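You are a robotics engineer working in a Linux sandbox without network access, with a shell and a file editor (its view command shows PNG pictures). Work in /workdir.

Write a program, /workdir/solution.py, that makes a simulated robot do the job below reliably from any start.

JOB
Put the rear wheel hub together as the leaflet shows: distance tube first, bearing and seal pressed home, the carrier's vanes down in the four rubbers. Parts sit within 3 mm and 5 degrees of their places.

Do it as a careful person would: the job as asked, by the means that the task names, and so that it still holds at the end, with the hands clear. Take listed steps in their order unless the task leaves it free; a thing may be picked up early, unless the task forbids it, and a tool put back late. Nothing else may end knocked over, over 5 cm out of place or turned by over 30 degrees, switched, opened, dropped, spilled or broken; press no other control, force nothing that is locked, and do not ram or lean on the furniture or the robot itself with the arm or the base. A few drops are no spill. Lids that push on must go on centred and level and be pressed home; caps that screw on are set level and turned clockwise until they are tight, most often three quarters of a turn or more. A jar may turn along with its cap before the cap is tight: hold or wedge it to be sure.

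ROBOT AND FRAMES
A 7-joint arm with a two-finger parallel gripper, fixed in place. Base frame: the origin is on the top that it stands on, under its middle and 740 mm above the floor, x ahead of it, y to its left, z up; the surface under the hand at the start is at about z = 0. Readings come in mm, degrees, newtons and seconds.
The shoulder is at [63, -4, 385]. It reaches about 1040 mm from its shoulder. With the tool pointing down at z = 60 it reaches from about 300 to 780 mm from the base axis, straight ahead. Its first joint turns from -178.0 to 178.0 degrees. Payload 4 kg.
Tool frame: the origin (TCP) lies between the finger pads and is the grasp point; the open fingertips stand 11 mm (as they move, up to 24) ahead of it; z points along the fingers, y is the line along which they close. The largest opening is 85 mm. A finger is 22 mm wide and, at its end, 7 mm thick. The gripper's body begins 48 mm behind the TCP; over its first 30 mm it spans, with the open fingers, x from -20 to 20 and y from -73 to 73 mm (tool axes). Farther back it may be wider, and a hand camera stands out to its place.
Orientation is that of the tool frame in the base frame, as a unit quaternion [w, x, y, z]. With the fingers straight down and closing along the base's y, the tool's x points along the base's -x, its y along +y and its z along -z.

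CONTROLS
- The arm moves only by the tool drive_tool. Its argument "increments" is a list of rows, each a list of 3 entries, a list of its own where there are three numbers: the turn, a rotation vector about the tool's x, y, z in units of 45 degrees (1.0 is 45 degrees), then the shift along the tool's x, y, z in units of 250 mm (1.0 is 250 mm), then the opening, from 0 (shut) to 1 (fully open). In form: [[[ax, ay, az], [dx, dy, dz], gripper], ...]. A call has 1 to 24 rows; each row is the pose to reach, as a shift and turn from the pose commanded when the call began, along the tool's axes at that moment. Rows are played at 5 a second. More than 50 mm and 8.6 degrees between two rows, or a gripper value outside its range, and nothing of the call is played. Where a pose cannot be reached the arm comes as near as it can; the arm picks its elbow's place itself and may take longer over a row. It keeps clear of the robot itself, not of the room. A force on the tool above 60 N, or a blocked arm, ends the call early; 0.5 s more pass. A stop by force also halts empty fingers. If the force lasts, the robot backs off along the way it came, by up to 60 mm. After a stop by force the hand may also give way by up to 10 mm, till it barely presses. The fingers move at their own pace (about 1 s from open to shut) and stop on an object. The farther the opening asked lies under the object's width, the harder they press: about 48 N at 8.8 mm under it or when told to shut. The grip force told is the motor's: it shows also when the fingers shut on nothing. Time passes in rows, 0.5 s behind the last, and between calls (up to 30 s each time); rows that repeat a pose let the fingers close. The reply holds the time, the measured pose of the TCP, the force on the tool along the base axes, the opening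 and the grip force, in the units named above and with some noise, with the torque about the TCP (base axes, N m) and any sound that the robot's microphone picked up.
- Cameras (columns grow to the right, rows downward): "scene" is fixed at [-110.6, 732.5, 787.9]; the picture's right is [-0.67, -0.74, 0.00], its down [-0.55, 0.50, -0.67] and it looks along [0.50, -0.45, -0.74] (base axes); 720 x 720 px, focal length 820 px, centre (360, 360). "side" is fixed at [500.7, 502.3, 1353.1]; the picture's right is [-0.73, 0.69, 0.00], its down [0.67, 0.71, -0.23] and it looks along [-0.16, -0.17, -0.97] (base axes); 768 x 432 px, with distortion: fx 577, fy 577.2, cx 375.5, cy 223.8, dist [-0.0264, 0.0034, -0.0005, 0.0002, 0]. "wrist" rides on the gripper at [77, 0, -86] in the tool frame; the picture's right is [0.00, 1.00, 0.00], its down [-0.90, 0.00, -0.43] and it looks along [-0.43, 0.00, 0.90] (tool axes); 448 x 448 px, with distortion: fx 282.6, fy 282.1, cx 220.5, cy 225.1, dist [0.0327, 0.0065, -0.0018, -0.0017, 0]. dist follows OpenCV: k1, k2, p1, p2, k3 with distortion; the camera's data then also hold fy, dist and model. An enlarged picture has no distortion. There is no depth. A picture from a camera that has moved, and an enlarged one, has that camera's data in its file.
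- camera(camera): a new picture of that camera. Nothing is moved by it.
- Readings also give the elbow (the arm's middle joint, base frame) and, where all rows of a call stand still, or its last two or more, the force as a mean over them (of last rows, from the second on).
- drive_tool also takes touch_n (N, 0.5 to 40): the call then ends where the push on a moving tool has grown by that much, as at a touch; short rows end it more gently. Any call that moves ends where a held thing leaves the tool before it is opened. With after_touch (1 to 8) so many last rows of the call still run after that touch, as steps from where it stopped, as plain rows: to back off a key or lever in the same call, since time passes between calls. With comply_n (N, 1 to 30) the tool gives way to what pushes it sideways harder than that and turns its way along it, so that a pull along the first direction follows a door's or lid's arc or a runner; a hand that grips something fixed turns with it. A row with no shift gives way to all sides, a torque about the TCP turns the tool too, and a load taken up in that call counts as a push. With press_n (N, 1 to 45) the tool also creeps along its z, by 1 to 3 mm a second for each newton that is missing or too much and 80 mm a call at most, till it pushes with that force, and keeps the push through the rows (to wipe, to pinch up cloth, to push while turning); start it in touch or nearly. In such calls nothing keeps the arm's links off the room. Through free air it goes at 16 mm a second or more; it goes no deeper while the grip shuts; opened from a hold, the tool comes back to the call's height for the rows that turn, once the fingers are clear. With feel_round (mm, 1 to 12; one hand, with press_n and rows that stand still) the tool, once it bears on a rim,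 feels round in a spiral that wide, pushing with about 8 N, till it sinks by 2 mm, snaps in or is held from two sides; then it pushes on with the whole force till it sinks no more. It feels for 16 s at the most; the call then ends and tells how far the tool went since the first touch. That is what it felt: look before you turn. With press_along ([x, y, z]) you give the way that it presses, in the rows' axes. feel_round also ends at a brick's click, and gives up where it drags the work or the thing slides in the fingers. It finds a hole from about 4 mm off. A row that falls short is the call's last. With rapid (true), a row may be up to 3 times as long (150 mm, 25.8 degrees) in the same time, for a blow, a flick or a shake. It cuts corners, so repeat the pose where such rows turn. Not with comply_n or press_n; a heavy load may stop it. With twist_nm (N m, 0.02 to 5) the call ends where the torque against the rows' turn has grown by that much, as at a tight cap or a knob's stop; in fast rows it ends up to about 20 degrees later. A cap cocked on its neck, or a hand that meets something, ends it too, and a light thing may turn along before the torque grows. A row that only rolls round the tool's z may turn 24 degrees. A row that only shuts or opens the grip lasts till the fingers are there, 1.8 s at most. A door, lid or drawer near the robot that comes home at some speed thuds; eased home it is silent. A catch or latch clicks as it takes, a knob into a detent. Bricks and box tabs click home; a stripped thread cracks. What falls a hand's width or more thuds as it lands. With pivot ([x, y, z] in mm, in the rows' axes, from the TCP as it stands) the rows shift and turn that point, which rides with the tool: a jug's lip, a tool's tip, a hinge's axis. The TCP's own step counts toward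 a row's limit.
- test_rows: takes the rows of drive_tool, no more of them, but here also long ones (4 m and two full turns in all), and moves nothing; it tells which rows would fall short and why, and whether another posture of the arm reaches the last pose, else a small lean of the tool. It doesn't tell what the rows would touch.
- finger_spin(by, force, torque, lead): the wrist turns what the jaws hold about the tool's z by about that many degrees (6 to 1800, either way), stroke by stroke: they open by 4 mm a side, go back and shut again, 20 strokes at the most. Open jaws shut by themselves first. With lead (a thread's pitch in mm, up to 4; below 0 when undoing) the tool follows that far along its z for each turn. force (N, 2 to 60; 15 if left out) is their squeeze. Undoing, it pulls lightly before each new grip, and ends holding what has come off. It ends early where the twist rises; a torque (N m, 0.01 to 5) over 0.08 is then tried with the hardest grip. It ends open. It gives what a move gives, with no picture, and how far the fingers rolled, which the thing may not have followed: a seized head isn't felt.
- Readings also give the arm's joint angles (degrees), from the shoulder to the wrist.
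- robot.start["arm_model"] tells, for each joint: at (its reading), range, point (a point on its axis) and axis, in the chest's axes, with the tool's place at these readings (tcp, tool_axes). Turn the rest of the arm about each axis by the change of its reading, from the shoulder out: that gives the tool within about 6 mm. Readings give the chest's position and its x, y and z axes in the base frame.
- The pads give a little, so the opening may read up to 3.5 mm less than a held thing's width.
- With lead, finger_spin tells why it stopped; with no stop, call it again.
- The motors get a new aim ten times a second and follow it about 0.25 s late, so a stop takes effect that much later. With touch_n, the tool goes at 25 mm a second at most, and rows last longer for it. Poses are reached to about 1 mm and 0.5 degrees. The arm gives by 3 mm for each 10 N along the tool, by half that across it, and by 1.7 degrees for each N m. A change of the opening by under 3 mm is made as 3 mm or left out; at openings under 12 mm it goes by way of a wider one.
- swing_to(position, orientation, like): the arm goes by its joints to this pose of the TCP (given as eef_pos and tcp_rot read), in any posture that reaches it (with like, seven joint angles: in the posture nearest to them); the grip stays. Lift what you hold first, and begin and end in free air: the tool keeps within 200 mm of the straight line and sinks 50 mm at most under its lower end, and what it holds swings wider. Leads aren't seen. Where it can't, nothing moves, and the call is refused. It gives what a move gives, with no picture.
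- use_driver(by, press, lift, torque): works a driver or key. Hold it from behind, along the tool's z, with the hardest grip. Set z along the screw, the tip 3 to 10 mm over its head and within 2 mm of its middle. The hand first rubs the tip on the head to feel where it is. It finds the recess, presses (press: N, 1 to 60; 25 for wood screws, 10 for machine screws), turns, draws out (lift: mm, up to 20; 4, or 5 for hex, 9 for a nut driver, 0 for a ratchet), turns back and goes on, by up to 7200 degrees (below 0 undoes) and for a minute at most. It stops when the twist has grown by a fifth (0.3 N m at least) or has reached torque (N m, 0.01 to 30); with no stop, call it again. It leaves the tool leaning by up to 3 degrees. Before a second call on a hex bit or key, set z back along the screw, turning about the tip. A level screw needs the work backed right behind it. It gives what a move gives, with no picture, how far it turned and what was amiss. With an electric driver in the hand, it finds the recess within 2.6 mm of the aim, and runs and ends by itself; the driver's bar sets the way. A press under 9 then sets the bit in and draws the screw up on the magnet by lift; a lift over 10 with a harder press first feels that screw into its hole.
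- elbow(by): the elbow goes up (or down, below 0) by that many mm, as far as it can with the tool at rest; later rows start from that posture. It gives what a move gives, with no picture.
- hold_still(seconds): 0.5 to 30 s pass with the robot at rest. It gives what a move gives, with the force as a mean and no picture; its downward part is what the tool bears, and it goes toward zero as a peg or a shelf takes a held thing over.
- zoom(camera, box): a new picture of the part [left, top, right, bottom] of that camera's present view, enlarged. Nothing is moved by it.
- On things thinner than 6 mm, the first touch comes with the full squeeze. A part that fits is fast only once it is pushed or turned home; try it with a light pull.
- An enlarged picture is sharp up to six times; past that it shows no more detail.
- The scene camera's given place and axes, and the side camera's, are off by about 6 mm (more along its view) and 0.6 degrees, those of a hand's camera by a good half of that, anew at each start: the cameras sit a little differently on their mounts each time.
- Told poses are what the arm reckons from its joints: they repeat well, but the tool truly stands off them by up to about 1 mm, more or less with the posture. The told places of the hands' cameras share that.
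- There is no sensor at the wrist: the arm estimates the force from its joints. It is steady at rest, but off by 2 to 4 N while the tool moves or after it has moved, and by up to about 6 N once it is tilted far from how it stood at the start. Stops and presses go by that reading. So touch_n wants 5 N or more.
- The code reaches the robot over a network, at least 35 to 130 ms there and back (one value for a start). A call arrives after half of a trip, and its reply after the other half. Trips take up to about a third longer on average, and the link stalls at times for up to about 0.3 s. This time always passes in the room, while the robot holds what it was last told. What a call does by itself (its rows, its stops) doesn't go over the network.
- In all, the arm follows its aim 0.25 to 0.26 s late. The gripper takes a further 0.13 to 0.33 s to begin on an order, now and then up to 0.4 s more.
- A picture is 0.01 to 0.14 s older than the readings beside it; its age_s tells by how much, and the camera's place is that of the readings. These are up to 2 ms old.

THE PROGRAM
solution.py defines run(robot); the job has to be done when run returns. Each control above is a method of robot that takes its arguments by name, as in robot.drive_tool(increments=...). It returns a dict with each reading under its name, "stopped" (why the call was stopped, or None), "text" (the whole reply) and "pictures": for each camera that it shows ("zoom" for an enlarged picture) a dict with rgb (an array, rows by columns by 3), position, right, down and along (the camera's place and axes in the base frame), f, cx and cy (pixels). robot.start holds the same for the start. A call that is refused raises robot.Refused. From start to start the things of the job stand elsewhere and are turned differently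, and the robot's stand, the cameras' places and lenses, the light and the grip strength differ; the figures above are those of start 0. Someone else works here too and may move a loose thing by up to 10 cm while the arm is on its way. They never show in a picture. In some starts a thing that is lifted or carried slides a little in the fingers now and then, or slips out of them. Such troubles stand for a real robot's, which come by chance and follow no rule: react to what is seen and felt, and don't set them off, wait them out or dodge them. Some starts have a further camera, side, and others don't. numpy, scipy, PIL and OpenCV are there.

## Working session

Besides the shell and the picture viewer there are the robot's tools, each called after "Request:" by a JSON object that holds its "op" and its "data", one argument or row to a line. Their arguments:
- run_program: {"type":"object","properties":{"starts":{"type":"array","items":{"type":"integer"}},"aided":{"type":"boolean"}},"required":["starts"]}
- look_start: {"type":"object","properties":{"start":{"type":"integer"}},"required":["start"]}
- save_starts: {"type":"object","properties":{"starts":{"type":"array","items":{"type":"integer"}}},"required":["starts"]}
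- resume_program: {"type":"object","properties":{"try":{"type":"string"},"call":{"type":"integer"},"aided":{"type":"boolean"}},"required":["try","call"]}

Start 0 reads:
clock: 0.0
eef_pos: [424.2, 353.5, 274.7]
tcp_rot: [0.0, -0.001, 1.0, -0.001]
ft_force: [0.0, 0.0, 0.0]
wrist_torque: [0.0, 0.0, 0.0]
grip_width: 85.2
grip_force: 0.1
joint angles: [39.0, 33.9, -8.2, 85.1, 5.3, 61.4, 131.7]
elbow: [245.0, 142.9, 733.9]
chest position: [0.1, -0.0, 384.8]
chest axes: [[1.0, 0.0, 0.0], [0.0, 1.0, 0.0], [0.0, 0.0, 1.0]]
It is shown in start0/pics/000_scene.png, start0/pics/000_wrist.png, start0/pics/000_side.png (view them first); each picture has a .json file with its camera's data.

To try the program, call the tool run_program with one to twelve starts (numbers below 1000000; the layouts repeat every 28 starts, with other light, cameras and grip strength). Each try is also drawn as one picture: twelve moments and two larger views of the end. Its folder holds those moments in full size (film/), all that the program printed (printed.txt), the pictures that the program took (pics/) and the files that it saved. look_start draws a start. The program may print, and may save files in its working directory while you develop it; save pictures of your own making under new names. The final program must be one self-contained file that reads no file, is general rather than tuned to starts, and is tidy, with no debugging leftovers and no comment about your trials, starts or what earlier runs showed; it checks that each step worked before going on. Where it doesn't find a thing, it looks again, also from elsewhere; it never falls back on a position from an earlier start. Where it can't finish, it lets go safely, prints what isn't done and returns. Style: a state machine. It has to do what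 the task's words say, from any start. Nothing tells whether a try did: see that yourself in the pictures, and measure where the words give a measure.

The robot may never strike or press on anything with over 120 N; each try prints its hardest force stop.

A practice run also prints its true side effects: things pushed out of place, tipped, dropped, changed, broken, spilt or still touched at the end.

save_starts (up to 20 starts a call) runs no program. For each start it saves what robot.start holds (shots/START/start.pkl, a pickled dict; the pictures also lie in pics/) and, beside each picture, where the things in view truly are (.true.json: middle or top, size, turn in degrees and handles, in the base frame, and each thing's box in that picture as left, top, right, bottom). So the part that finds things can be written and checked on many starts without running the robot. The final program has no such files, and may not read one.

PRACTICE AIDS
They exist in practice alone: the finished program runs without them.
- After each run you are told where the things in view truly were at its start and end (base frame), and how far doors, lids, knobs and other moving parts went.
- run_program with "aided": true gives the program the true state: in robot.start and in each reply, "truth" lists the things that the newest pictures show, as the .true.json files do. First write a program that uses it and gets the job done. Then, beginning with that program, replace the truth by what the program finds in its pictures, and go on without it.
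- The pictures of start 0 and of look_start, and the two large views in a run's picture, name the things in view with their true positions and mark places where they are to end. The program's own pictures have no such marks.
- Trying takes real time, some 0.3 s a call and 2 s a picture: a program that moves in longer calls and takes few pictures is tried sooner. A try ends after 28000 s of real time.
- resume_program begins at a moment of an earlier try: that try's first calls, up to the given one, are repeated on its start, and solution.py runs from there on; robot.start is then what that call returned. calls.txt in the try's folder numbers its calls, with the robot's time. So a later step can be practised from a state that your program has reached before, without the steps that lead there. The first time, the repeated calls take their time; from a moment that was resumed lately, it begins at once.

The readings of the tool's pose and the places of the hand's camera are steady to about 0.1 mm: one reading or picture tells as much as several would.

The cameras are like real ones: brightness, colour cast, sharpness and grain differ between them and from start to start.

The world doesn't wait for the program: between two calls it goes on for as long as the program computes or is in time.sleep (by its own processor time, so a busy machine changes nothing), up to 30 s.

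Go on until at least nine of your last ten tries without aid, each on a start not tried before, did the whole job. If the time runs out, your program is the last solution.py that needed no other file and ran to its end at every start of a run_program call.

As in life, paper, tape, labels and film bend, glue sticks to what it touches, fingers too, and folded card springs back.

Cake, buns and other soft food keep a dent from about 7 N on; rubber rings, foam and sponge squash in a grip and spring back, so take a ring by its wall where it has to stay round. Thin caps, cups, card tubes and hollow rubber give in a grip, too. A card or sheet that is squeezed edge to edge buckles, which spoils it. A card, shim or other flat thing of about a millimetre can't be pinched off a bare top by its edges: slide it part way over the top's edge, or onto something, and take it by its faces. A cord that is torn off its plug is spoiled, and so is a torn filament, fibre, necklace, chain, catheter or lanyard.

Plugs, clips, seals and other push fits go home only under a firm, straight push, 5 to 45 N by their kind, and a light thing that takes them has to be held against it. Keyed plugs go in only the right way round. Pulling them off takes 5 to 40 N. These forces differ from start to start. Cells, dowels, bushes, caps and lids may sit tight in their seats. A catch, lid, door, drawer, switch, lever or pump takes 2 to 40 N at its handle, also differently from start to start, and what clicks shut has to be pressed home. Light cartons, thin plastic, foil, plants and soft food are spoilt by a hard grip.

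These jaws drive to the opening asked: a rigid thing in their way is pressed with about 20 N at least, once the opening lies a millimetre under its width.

```bash
cd /workdir; ls -laR . | head -50; cat start0/pics/*.json; nproc; free -g; python3 -c "import cv2, scipy, numpy; print(cv2.__version__, scipy.__version__, numpy.__version__)"; pip list 2>/dev/null
```

```text
.:
total 16
drwxr-xr-x  4 agent agent 4096 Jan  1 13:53 .
drwxr-xr-x 22 root  root  4096 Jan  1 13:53 ..
drwxr-xr-x  2 agent agent 4096 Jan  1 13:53 pics
drwxr-xr-x  3 agent agent 4096 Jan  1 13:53 start0

./pics:
total 8
drwxr-xr-x 2 agent agent 4096 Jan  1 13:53 .
drwxr-xr-x 4 agent agent 4096 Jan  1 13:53 ..

./start0:
total 12
drwxr-xr-x 3 agent agent 4096 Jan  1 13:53 .
drwxr-xr-x 4 agent agent 4096 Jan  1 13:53 ..
drwxr-xr-x 2 agent agent 4096 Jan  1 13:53 pics

./start0/pics:
total 1492
drwxr-xr-x 2 agent agent   4096 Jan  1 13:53 .
drwxr-xr-x 3 agent agent   4096 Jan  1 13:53 ..
-rw-r--r-- 1 agent agent    194 Jan  1  1970 000_scene.json
-rw-r--r-- 1 agent agent 801440 Jan  1  1970 000_scene.png
-rw-r--r-- 1 agent agent    275 Jan  1  1970 000_side.json
-rw-r--r-- 1 agent agent 397291 Jan  1  1970 000_side.png
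-rw-r--r-- 1 agent agent    273 Jan  1  1970 000_wrist.json
-rw-r--r-- 1 agent agent 303464 Jan  1  1970 000_wrist.png
{"position": [-110.6, 732.5, 787.9], "right": [-0.6698, -0.7425, 0.0], "down": [-0.552, 0.498, -0.6688], "along": [0.4966, -0.448, -0.7434], "f": 819.7, "cx": 360.0, "cy": 360.0, "age_s": 0.133}{"position": [500.7, 502.3, 1353.1], "right": [-0.7282, 0.6853, 0.0], "down": [0.6675, 0.7092, -0.2268], "along": [-0.1555, -0.1652, -0.9739], "f": 577.0, "cx": 375.5, "cy": 223.8, "fy": 577.2, "dist": [-0.0264, 0.0034, -0.0005, 0.0002, 0], "model": "radial", "age_s": 0.129}{"position": [348.5, 354.0, 360.1], "right": [-0.0015, 1.0, -0.0024], "down": [0.9026, 0.0023, 0.4305], "along": [0.4305, -0.0016, -0.9026], "f": 282.6, "cx": 220.5, "cy": 225.1, "fy": 282.1, "dist": [0.0327, 0.0065, -0.0018, -0.0017, 0], "model": "radial", "age_s": 0.109}2
               total        used        free      shared  buff/cache   available
Mem:               3           0           3           0           0           3
Swap:              0           0           0
4.12.0 1.16.1 2.3.5
```

View /workdir/start0/pics/000_scene.png

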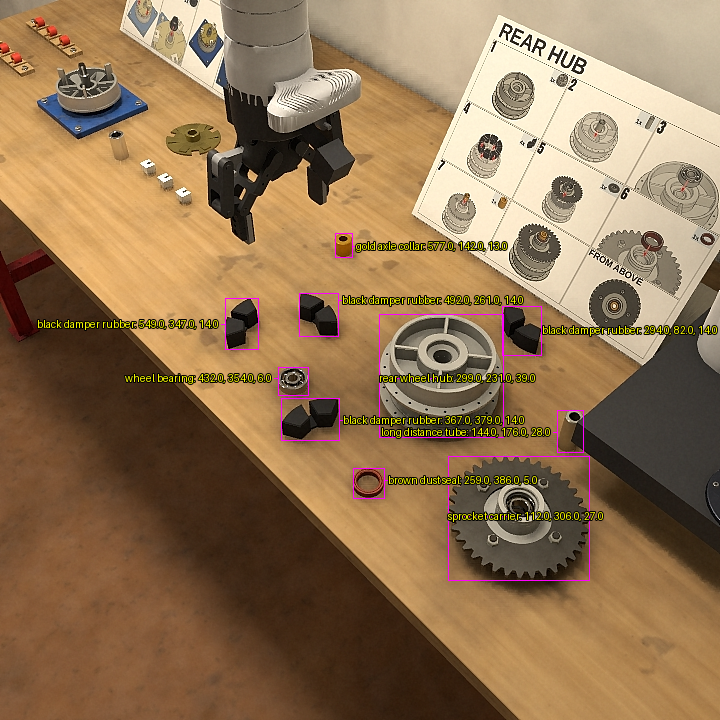

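View /workdir/start0/pics/000_wrist.png

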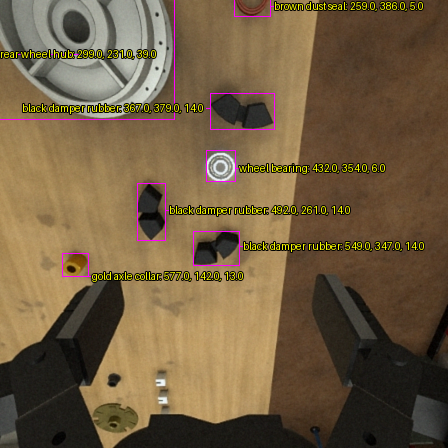

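View /workdir/start0/pics/000_side.png

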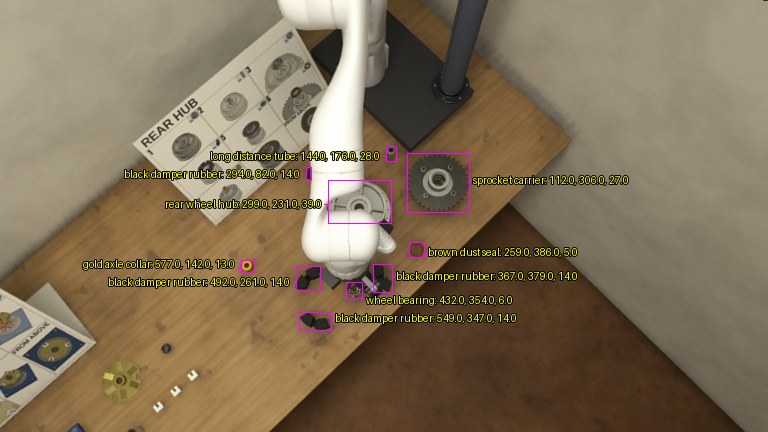

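Request:
{"op": "save_starts", "data": {
  "starts": [0,1,2,3,4,5,6,7,8,9,10,11,12,13]
}}

```text
shots/0: start.pkl, pics/000_scene.true.json, pics/000_wrist.true.json, pics/000_side.true.json
shots/1: start.pkl, pics/000_scene.true.json, pics/000_wrist.true.json, pics/000_side.true.json
shots/2: start.pkl, pics/000_scene.true.json, pics/000_wrist.true.json, pics/000_side.true.json
shots/3: start.pkl, pics/000_scene.true.json, pics/000_wrist.true.json, pics/000_side.true.json
shots/4: start.pkl, pics/000_scene.true.json, pics/000_wrist.true.json, pics/000_side.true.json
shots/5: start.pkl, pics/000_scene.true.json, pics/000_wrist.true.json, pics/000_side.true.json
shots/6: start.pkl, pics/000_scene.true.json, pics/000_wrist.true.json, pics/000_side.true.json
shots/7: start.pkl, pics/000_scene.true.json, pics/000_wrist.true.json, pics/000_side.true.json
shots/8: start.pkl, pics/000_scene.true.json, pics/000_wrist.true.json, pics/000_side.true.json
shots/9: start.pkl, pics/000_scene.true.json, pics/000_wrist.true.json, pics/000_side.true.json
shots/10: start.pkl, pics/000_scene.true.json, pics/000_wrist.true.json, pics/000_side.true.json
shots/11: start.pkl, pics/000_scene.true.json, pics/000_wrist.true.json, pics/000_side.true.json
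shots/12: start.pkl, pics/000_scene.true.json, pics/000_wrist.true.json, pics/000_side.true.json
shots/13: start.pkl, pics/000_scene.true.json, pics/000_wrist.true.json, pics/000_side.true.json
```

```bash
cd /workdir; cat > solution.py <<'E'
import numpy as np, pickle
from PIL import Image
def run(robot):
    print(robot.start.keys())
    for k,v in robot.start.items():
        if k!='pictures': print(k, v)
    def z(box,name,cam='scene'):
        r=robot.zoom(camera=cam,box=box)
        p=r['pictures']['zoom']
        print(name,p['rgb'].shape,{k:v for k,v in p.items() if k!='rgb'})
        Image.fromarray(p['rgb']).save(name+'.png')
    z([400,10,720,370],'z_all')
    z([460,30,600,170],'z1')
    z([540,60,680,200],'z2')
    z([600,100,720,220],'z3')
    z([430,100,550,220],'z4')
    z([510,140,630,260],'z5')
    z([590,180,710,300],'z6')
    z([410,160,530,280],'z7')
    z([480,195,600,315],'z8')
    z([555,240,675,360],'z9')
    z([370,305,515,450],'zhub')
    z([440,445,600,605],'zcar')
    z([260,350,380,470],'zrub')
    z([320,430,420,530],'zseal')
    z([520,380,620,480],'ztube')
    z([300,200,400,300],'zcollar')
E
```

```text
(no output)
```

Request:
{"op": "run_program", "data": {
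  "starts": [0],
  "aided": true
}}

```text
start 0: the program ran to its end; ended at 6 s after 16 calls; force stops 0; side effects: none; picture: runs/002_start0/film.png
truly, at the start (base frame, mm): rear wheel hub middle [299.0, 231.0, 39.0], turned -96.0 degrees; long distance tube middle [144.0, 176.0, 28.0], turned 48.0 degrees; sprocket carrier middle [112.0, 306.0, 27.0], turned 6.0 degrees; gold axle collar middle [577.0, 142.0, 13.0], turned -50.0 degrees; black damper rubber middle [367.0, 379.0, 14.0], turned -15.0 degrees; black damper rubber middle [294.0, 82.0, 14.0], turned 77.0 degrees; black damper rubber middle [492.0, 261.0, 14.0], turned -90.0 degrees; black damper rubber middle [549.0, 347.0, 14.0], turned 28.0 degrees; wheel bearing middle [432.0, 354.0, 6.0], turned 5.0 degrees; brown dust seal middle [259.0, 386.0, 5.0], turned -133.0 degrees
truly, at the end (base frame, mm): rear wheel hub middle [299.0, 231.0, 39.0], turned -96.0 degrees; long distance tube middle [144.0, 176.0, 28.0], turned 48.0 degrees; sprocket carrier middle [112.0, 306.0, 27.0], turned 6.0 degrees; gold axle collar middle [577.0, 142.0, 13.0], turned -50.0 degrees; black damper rubber middle [367.0, 379.0, 14.0], turned -15.0 degrees; black damper rubber middle [294.0, 82.0, 14.0], turned 77.0 degrees; black damper rubber middle [492.0, 261.0, 14.0], turned -90.0 degrees; black damper rubber middle [549.0, 347.0, 14.0], turned 28.0 degrees; wheel bearing middle [432.0, 354.0, 6.0], turned 5.0 degrees; brown dust seal middle [259.0, 386.0, 5.0], turned -133.0 degrees
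5,  787.9]), 'right': array([-0.6698, -0.7425,  0.    ]), 'down': array([-0.552 ,  0.498 , -0.6688]), 'along': array([ 0.4966, -0.448 , -0.7434]), 'f': 4918.2, 'cx': -1380.0, 'cy': 1080.0, 'age_s': 0.126}
z7 (720, 720, 3) {'position': array([-110.6,  732.5,  787.9]), 'right': array([-0.6698, -0.7425,  0.    ]), 'down': array([-0.552 ,  0.498 , -0.6688]), 'along': array([ 0.4966, -0.448 , -0.7434]), 'f': 4918.2, 'cx': -300.0, 'cy': 1200.0, 'age_s': 0.129}
z8 (720, 720, 3) {'position': array([-110.6,  732.5,  787.9]), 'right': array([-0.6698, -0.7425,  0.    ]), 'down': array([-0.552 ,  0.498 , -0.6688]), 'along': array([ 0.4966, -0.448 , -0.7434]), 'f': 4918.2, 'cx': -720.0, 'cy': 990.0, 'age_s': 0.129}
z9 (720, 720, 3) {'position': array([-110.6,  732.5,  787.9]), 'right': array([-0.6698, -0.7425,  0.    ]), 'down': array([-0.552 ,  0.498 , -0.6688]), 'along': array([ 0.4966, -0.448 , -0.7434]), 'f': 4918.2, 'cx': -1170.0, 'cy': 720.0, 'age_s': 0.118}
zhub (720, 720, 3) {'position': array([-110.6,  732.5,  787.9]), 'right': array([-0.6698, -0.7425,  0.    ]), 'down': array([-0.552 ,  0.498 , -0.6688]), 'along': array([ 0.4966, -0.448 , -0.7434]), 'f': 4070.2, 'cx': -49.7, 'cy': 273.1, 'age_s': 0.128}
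zcar (720, 720, 3) {'position': array([-110.6,  732.5,  787.9]), 'right': array([-0.6698, -0.7425,  0.    ]), 'down': array([-0.552 ,  0.498 , -0.6688]), 'along': array([ 0.4966, -0.448 , -0.7434]), 'f': 3688.6, 'cx': -360.0, 'cy': -382.5, 'age_s': 0.114}
zrub (720, 720, 3) {'position': array([-110.6,  732.5,  787.9]), 'right': array([-0.6698, -0.7425,  0.    ]), 'down': array([-0.552 ,  0.498 , -0.6688]), 'along': array([ 0.4966, -0.448 , -0.7434]), 'f': 4918.2, 'cx': 600.0, 'cy': 60.0, 'age_s': 0.11}
zseal (720, 720, 3) {'position': array([-110.6,  732.5,  787.9]), 'right': array([-0.6698, -0.7425,  0.    ]), 'down': array([-0.552 ,  0.498 , -0.6688]), 'along': array([ 0.4966, -0.448 , -0.7434]), 'f': 5901.8, 'cx': 288.0, 'cy': -504.0, 'age_s': 0.126}
ztube (720, 720, 3) {'position': array([-110.6,  732.5,  787.9]), 'right': array([-0.6698, -0.7425,  0.    ]), 'down': array([-0.552 ,  0.498 , -0.6688]), 'along': array([ 0.4966, -0.448 , -0.7434]), 'f': 5901.8, 'cx': -1152.0, 'cy': -144.0, 'age_s': 0.119}
zcollar (720, 720, 3) {'position': array([-110.6,  732.5,  787.9]), 'right': array([-0.6698, -0.7425,  0.    ]), 'down': array([-0.552 ,  0.498 , -0.6688]), 'along': array([ 0.4966, -0.448 , -0.7434]), 'f': 5901.8, 'cx': 432.0, 'cy': 1152.0, 'age_s': 0.125}
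```

```bash
cd /workdir; ls -R runs | head -80; head -c 6000 runs/002_start0/printed.txt; cat shots/0/pics/000_scene.true.json
```

```text
runs:
002_start0

runs/002_start0:
calls.txt
film
film.png
pics
printed.txt
solution.py
z1.png
z2.png
z3.png
z4.png
z5.png
z6.png
z7.png
z8.png
z9.png
z_all.png
zcar.png
zcollar.png
zhub.png
zrub.png
zseal.png
ztube.png

runs/002_start0/film:
00_0s.png
01_0s.png
02_0s.png
03_5s.png
04_5s.png
05_5s.png
06_5s.png
07_5s.png
08_5s.png
09_6s.png
10_6s.png
11_6s.png

runs/002_start0/pics:
000_scene.json
000_scene.png
000_side.json
000_side.png
000_wrist.json
000_wrist.png
001_zoom.json
001_zoom.png
002_zoom.json
002_zoom.png
003_zoom.json
003_zoom.png
004_zoom.json
004_zoom.png
005_zoom.json
005_zoom.png
006_zoom.json
006_zoom.png
007_zoom.json
007_zoom.png
008_zoom.json
008_zoom.png
009_zoom.json
009_zoom.png
010_zoom.json
010_zoom.png
011_zoom.json
011_zoom.png
012_zoom.json
012_zoom.png
013_zoom.json
013_zoom.png
014_zoom.json
014_zoom.png
016_zoom.json
016_zoom.png
017_zoom.json
017_zoom.png
dict_keys(['stopped', 'text', 'clock', 'eef_pos', 'tcp_rot', 'ft_force', 'wrist_torque', 'grip_width', 'grip_force', 'joint angles', 'elbow', 'chest position', 'chest axes', 'truth', 'pictures', 'arm_model'])
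stopped None
text clock: 0.0
eef_pos: [424.2, 353.5, 274.7]
tcp_rot: [0.0, -0.001, 1.0, -0.001]
ft_force: [0.0, 0.0, 0.0]
wrist_torque: [0.0, 0.0, 0.0]
grip_width: 85.2
grip_force: 0.1
joint angles: [39.0, 33.9, -8.2, 85.1, 5.3, 61.4, 131.7]
elbow: [245.0, 142.9, 733.9]
chest position: [0.1, -0.0, 384.8]
chest axes: [[1.0, 0.0, 0.0], [0.0, 1.0, 0.0], [0.0, 0.0, 1.0]]
clock 0.0
eef_pos [424.2, 353.5, 274.7]
tcp_rot [0.0, -0.001, 1.0, -0.001]
ft_force [0.0, 0.0, 0.0]
wrist_torque [0.0, 0.0, 0.0]
grip_width 85.2
grip_force 0.1
joint angles [39.0, 33.9, -8.2, 85.1, 5.3, 61.4, 131.7]
elbow [245.0, 142.9, 733.9]
chest position [0.1, -0.0, 384.8]
chest axes [[1.0, 0.0, 0.0], [0.0, 1.0, 0.0], [0.0, 0.0, 1.0]]
truth [{'name': 'rear wheel hub', 'centre': [299.0, 231.0, 39.0], 'size': [146.0, 146.0, 78.0], 'yaw': -96.0, 'tilt': 0, 'foot_top_z': [0.0, 78.0]}, {'name': 'long distance tube', 'centre': [144.0, 176.0, 28.0], 'size': [20.0, 20.0, 55.0], 'yaw': 48.0, 'tilt': 0, 'foot_top_z': [0.0, 55.0]}, {'name': 'sprocket carrier', 'centre': [112.0, 306.0, 27.0], 'size': [145.0, 145.0, 54.0], 'yaw': 6.0, 'tilt': 0, 'foot_top_z': [0.0, 54.0]}, {'name': 'gold axle collar', 'centre': [577.0, 142.0, 13.0], 'size': [25.0, 25.0, 25.0], 'yaw': -50.0, 'tilt': 0, 'foot_top_z': [0.0, 25.0]}, {'name': 'black damper rubber', 'centre': [367.0, 379.0, 14.0], 'size': [31.0, 74.0, 28.0], 'yaw': -15.0, 'tilt': 0, 'foot_top_z': [0.0, 28.0]}, {'name': 'black damper rubber', 'centre': [294.0, 82.0, 14.0], 'size': [31.0, 74.0, 28.0], 'yaw': 77.0, 'tilt': 0, 'foot_top_z': [0.0, 28.0]}, {'name': 'black damper rubber', 'centre': [492.0, 261.0, 14.0], 'size': [31.0, 74.0, 28.0], 'yaw': -90.0, 'tilt': 0, 'foot_top_z': [0.0, 28.0]}, {'name': 'black damper rubber', 'centre': [549.0, 347.0, 14.0], 'size': [31.0, 74.0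, 28.0], 'yaw': 28.0, 'tilt': 0, 'foot_top_z': [0.0, 28.0]}, {'name': 'wheel bearing', 'centre': [432.0, 354.0, 6.0], 'size': [37.0, 37.0, 12.0], 'yaw': 5.0, 'tilt': 0, 'foot_top_z': [0.0, 12.0]}, {'name': 'brown dust seal', 'centre': [259.0, 386.0, 5.0], 'size': [35.0, 35.0, 9.0], 'yaw': -133.0, 'tilt': 0, 'foot_top_z': [0.0, 9.0]}]
arm_model {'at': [38.98, 33.94, -8.24, 85.06, 5.31, 61.41, 131.75], 'range': [[-175.0, 175.0], [-126.0, 126.0], [-175.0, 175.0], [2.0, 145.0], [-175.0, 175.0], [-117.0, 117.0], [-175.0, 175.0]], 'point': [[60.0, 0.0, -128.3], [63.4, -4.2, 0.0], [158.7, 64.7, 174.6], [245.4, 143.1, 349.6], [362.5, 284.2, 250.3], [424.2, 353.7, 199.5], [424.1, 353.6, 32.1]], 'axis': [[0.0, 0.0, 1.0], [-0.629, 0.7774, 0.0], [-0.434, -0.3512, -0.8296], [-0.7149, 0.6946, 0.08], [-0.5835, -0.6558, 0.4791], [-0.7475, 0.6642, -0.0012], [-0.0005, 0.0013, 1.0]], 'slides': [False, False, False, False, False, False, False], 'tcp': [424.2, 353.4, -110.0], 'tool_axes': [[-1.0, -0.0022, -0.0005], [-0.0022, 1.0, -0.0013], [0.0005, -0.0013, -1.0]]}
z_all (720, 720, 3) {'position': array([-110.6,  732.5,  787.9]), 'right': array([-0.6698, -0.7425,  0.    ]), 'down': array([-0.552 ,  0.498 , -0.6688]), 'along': array([ 0.4966, -0.448 , -0.7434]), 'f': 1639.4, 'cx': 0.0, 'cy': 700.0, 'age_s': 0.136}
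z1 (720, 720, 3) {'position': array([-110.6,  732.5,  787.9]), 'right': array([-0.6698, -0.7425,  0.    ]), 'down': array([-0.552 ,  0.498 , -0.6688]), 'along': array([ 0.4966, -0.448 , -0.7434]), 'f': 4215.6, 'cx': -514.3, 'cy': 1697.1, 'age_s': 0.116}
z2 (720, 720, 3) {'position': array([-110.6,  732.5,  787.9]), 'right': array([-0.6698, -0.7425,  0.    ]), 'down': array([-0.552 ,  0.498 , -0.6688]), 'along': array([ 0.4966, -0.448 , -0.7434]), 'f': 4215.6, 'cx': -925.7, 'cy': 1542.9, 'age_s': 0.135}
z3 (720, 720, 3) {'position': array([-110.6,  732.5,  787.9]), 'right': array([-0.6698, -0.7425,  0.    ]), 'down': array([-0.552 ,  0.498 , -0.6688]), 'along': array([ 0.4966, -0.448 , -0.7434]), 'f': 4918.2, 'cx': -1440.0, 'cy': 1560.0, 'age_s': 0.115}
z4 (720, 720, 3) {'position': array([-110.6,  732.5,  787.9]), 'right': array([-0.6698, -0.7425,  0.    ]), 'down': array([-0.552 ,  0.498 , -0.6688]), 'along': array([ 0.4966, -0.448 , -0.7434]), 'f': 4918.2, 'cx': -420.0, 'cy': 1560.0, 'age_s': 0.114}
z5 (720, 720, 3) {'position': array([-110.6,  732.5,  787.9]), 'right': array([-0.6698, -0.7425,  0.    ]), 'down': array([-0.552 ,  0.498 , -0.6688]), 'along': array([ 0.4966, -0.448 , -0.7434]), 'f': 4918.2, 'cx': -900.0, 'cy': 1320.0, 'age_s': 0.114}
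z6 (720, 720, 3) {'position': array([-110.6,  732.5,  787.9]), 'right': array([-0.6698, -0.7425,  0.    ]), 'down': array([-0.552 ,  0.498 , -0.6688]), 'along': array([ 0.4966, -0.448 , -0.7434]), 'f': 4918.2, 'cx': -1380.0, 'cy': 1080.0, 'age_s': 0.126}
z7 (720, 720, 3) {'position': array([-110.6,  732.5,  787.9]), 'right': array([-0.6698, -0.7425,  0.    ]), 'down': array([-0.552 ,  0.498 , -0.6688]), 'along': array([ 0.4966, -0.448 , -0.7434]), 'f': 4918.2, 'cx': -300.0, 'cy': 1200.0, 'age_s': 0.129}
z8 (720, 720, 3) {'position': array([-110.6,  732.5,  787.9]), 'right': array([-0.6698, -0.7425,  0.    ]), 'down': array([-0.552 ,  0.498 , -0.6688]), 'along': array([ 0.4966, -0.448 , -0.7434]), 'f': 4918.2, 'cx': -720.0, 'cy': 990.0, 'age_s': 0.129}
z9 (720, 720, 3) {'position': array([-110.6,  732.5,  787.9]), 'right': array([-0.6698, -0.7425,  0.    ]), 'down': array([-0.552 ,  0.498 , -0.6688]), 'along': array([ 0.4966, -0.448 , -0.7434]), 'f': 4918.2, 'cx': -1170.0, 'cy': 720.0, 'age_s': 0.118}
zhub (720, 720, 3) {'position': array([-110.6,  732.5,  787.9]), 'right': array([-0.6698, -0.7425,  0.    ]), 'down': array([-0.552 ,  0.498 , -0.6688]), 'along': array([ 0.4966, -0.448 , -0.7434]), 'f': 4070.2, 'cx': -49.7, 'cy': 273.1, 'age_s': 0.128}
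zcar (720, 720, 3) {'position': array([-110.6,  732.5,  787.9]), 'right': array([-0.6698, -0.7425,  0.    ]), 'down': array([-0.552 ,{"time_s": 0.0, "things": [{"name": "rear wheel hub", "centre": [299.0, 231.0, 39.0], "size": [146.0, 146.0, 78.0], "yaw": -96.0, "tilt": 0, "foot_top_z": [0.0, 78.0], "box": [379, 314, 503, 437]}, {"name": "long distance tube", "centre": [144.0, 176.0, 28.0], "size": [20.0, 20.0, 55.0], "yaw": 48.0, "tilt": 0, "foot_top_z": [0.0, 55.0], "box": [557, 410, 583, 452]}, {"name": "sprocket carrier", "centre": [112.0, 306.0, 27.0], "size": [145.0, 145.0, 54.0], "yaw": 6.0, "tilt": 0, "foot_top_z": [0.0, 54.0], "box": [448, 456, 589, 580]}, {"name": "gold axle collar", "centre": [577.0, 142.0, 13.0], "size": [25.0, 25.0, 25.0], "yaw": -50.0, "tilt": 0, "foot_top_z": [0.0, 25.0], "box": [335, 233, 352, 257]}, {"name": "black damper rubber", "centre": [367.0, 379.0, 14.0], "size": [31.0, 74.0, 28.0], "yaw": -15.0, "tilt": 0, "foot_top_z": [0.0, 28.0], "box": [281, 398, 339, 440]}, {"name": "black damper rubber", "centre": [294.0, 82.0, 14.0], "size": [31.0, 74.0, 28.0], "yaw": 77.0, "tilt": 0, "foot_top_z": [0.0, 28.0], "box": [502, 306, 541, 355]}, {"name": "black damper rubber", "centre": [492.0, 261.0, 14.0], "size": [31.0, 74.0, 28.0], "yaw": -90.0, "tilt": 0, "foot_top_z": [0.0, 28.0], "box": [299, 293, 338, 336]}, {"name": "black damper rubber", "centre": [549.0, 347.0, 14.0], "size": [31.0, 74.0, 28.0], "yaw": 28.0, "tilt": 0, "foot_top_z": [0.0, 28.0], "box": [225, 298, 258, 349]}, {"name": "wheel bearing", "centre": [432.0, 354.0, 6.0], "size": [37.0, 37.0, 12.0], "yaw": 5.0, "tilt": 0, "foot_top_z": [0.0, 12.0], "box": [278, 367, 308, 395]}, {"name": "brown dust seal", "centre": [259.0, 386.0, 5.0], "size": [35.0, 35.0, 9.0], "yaw": -133.0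, "tilt": 0, "foot_top_z": [0.0, 9.0], "box": [353, 468, 384, 498]}]}
```

View /workdir/runs/002_start0/z_all.png

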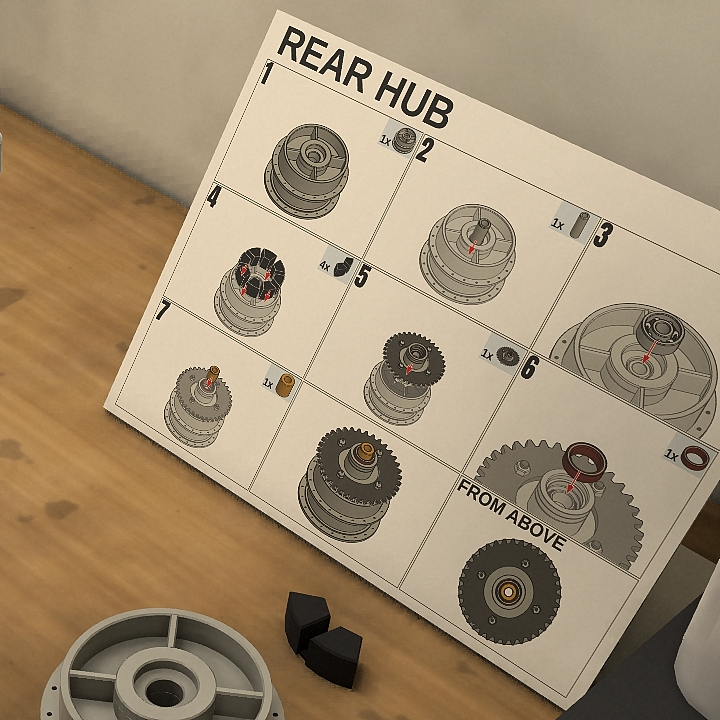

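```bash
cd /workdir; mkdir -p t; cat > mont.py <<'E'
import sys
from PIL import Image, ImageDraw
def mont(files,out,cols,size=None,labels=None):
    ims=[Image.open(f).convert('RGB') if isinstance(f,str) else Image.fromarray(f) for f in files]
    if size: ims=[i.resize((size,int(size*i.height/i.width)),Image.LANCZOS) for i in ims]
    w=max(i.width for i in ims);h=max(i.height for i in ims)
    rows=(len(ims)+cols-1)//cols
    M=Image.new('RGB',(w*cols,h*rows))
    for k,i in enumerate(ims):
        M.paste(i,((k%cols)*w,(k//cols)*h))
        if labels: ImageDraw.Draw(M).text(((k%cols)*w+3,(k//cols)*h+3),str(labels[k]),fill=(0,255,255))
    M.save(out)
if __name__=='__main__':
    mont(sys.argv[4:],sys.argv[1],int(sys.argv[2]),int(sys.argv[3]) or None,[f.split('/')[-1] if 'shots' not in f else f.split('/')[1] for f in sys.argv[4:]])
E
R=runs/002_start0; python3 mont.py t/a.png 3 560 $R/z[1-9].png; python3 mont.py t/b.png 3 560 $R/z{hub,car,rub,seal,tube,collar}.png; python3 mont.py t/c.png 4 450 shots/{1,2,3,4,5,6,7,8,9,10,11,12}/pics/000_scene.png
```

```text
(no output)
```

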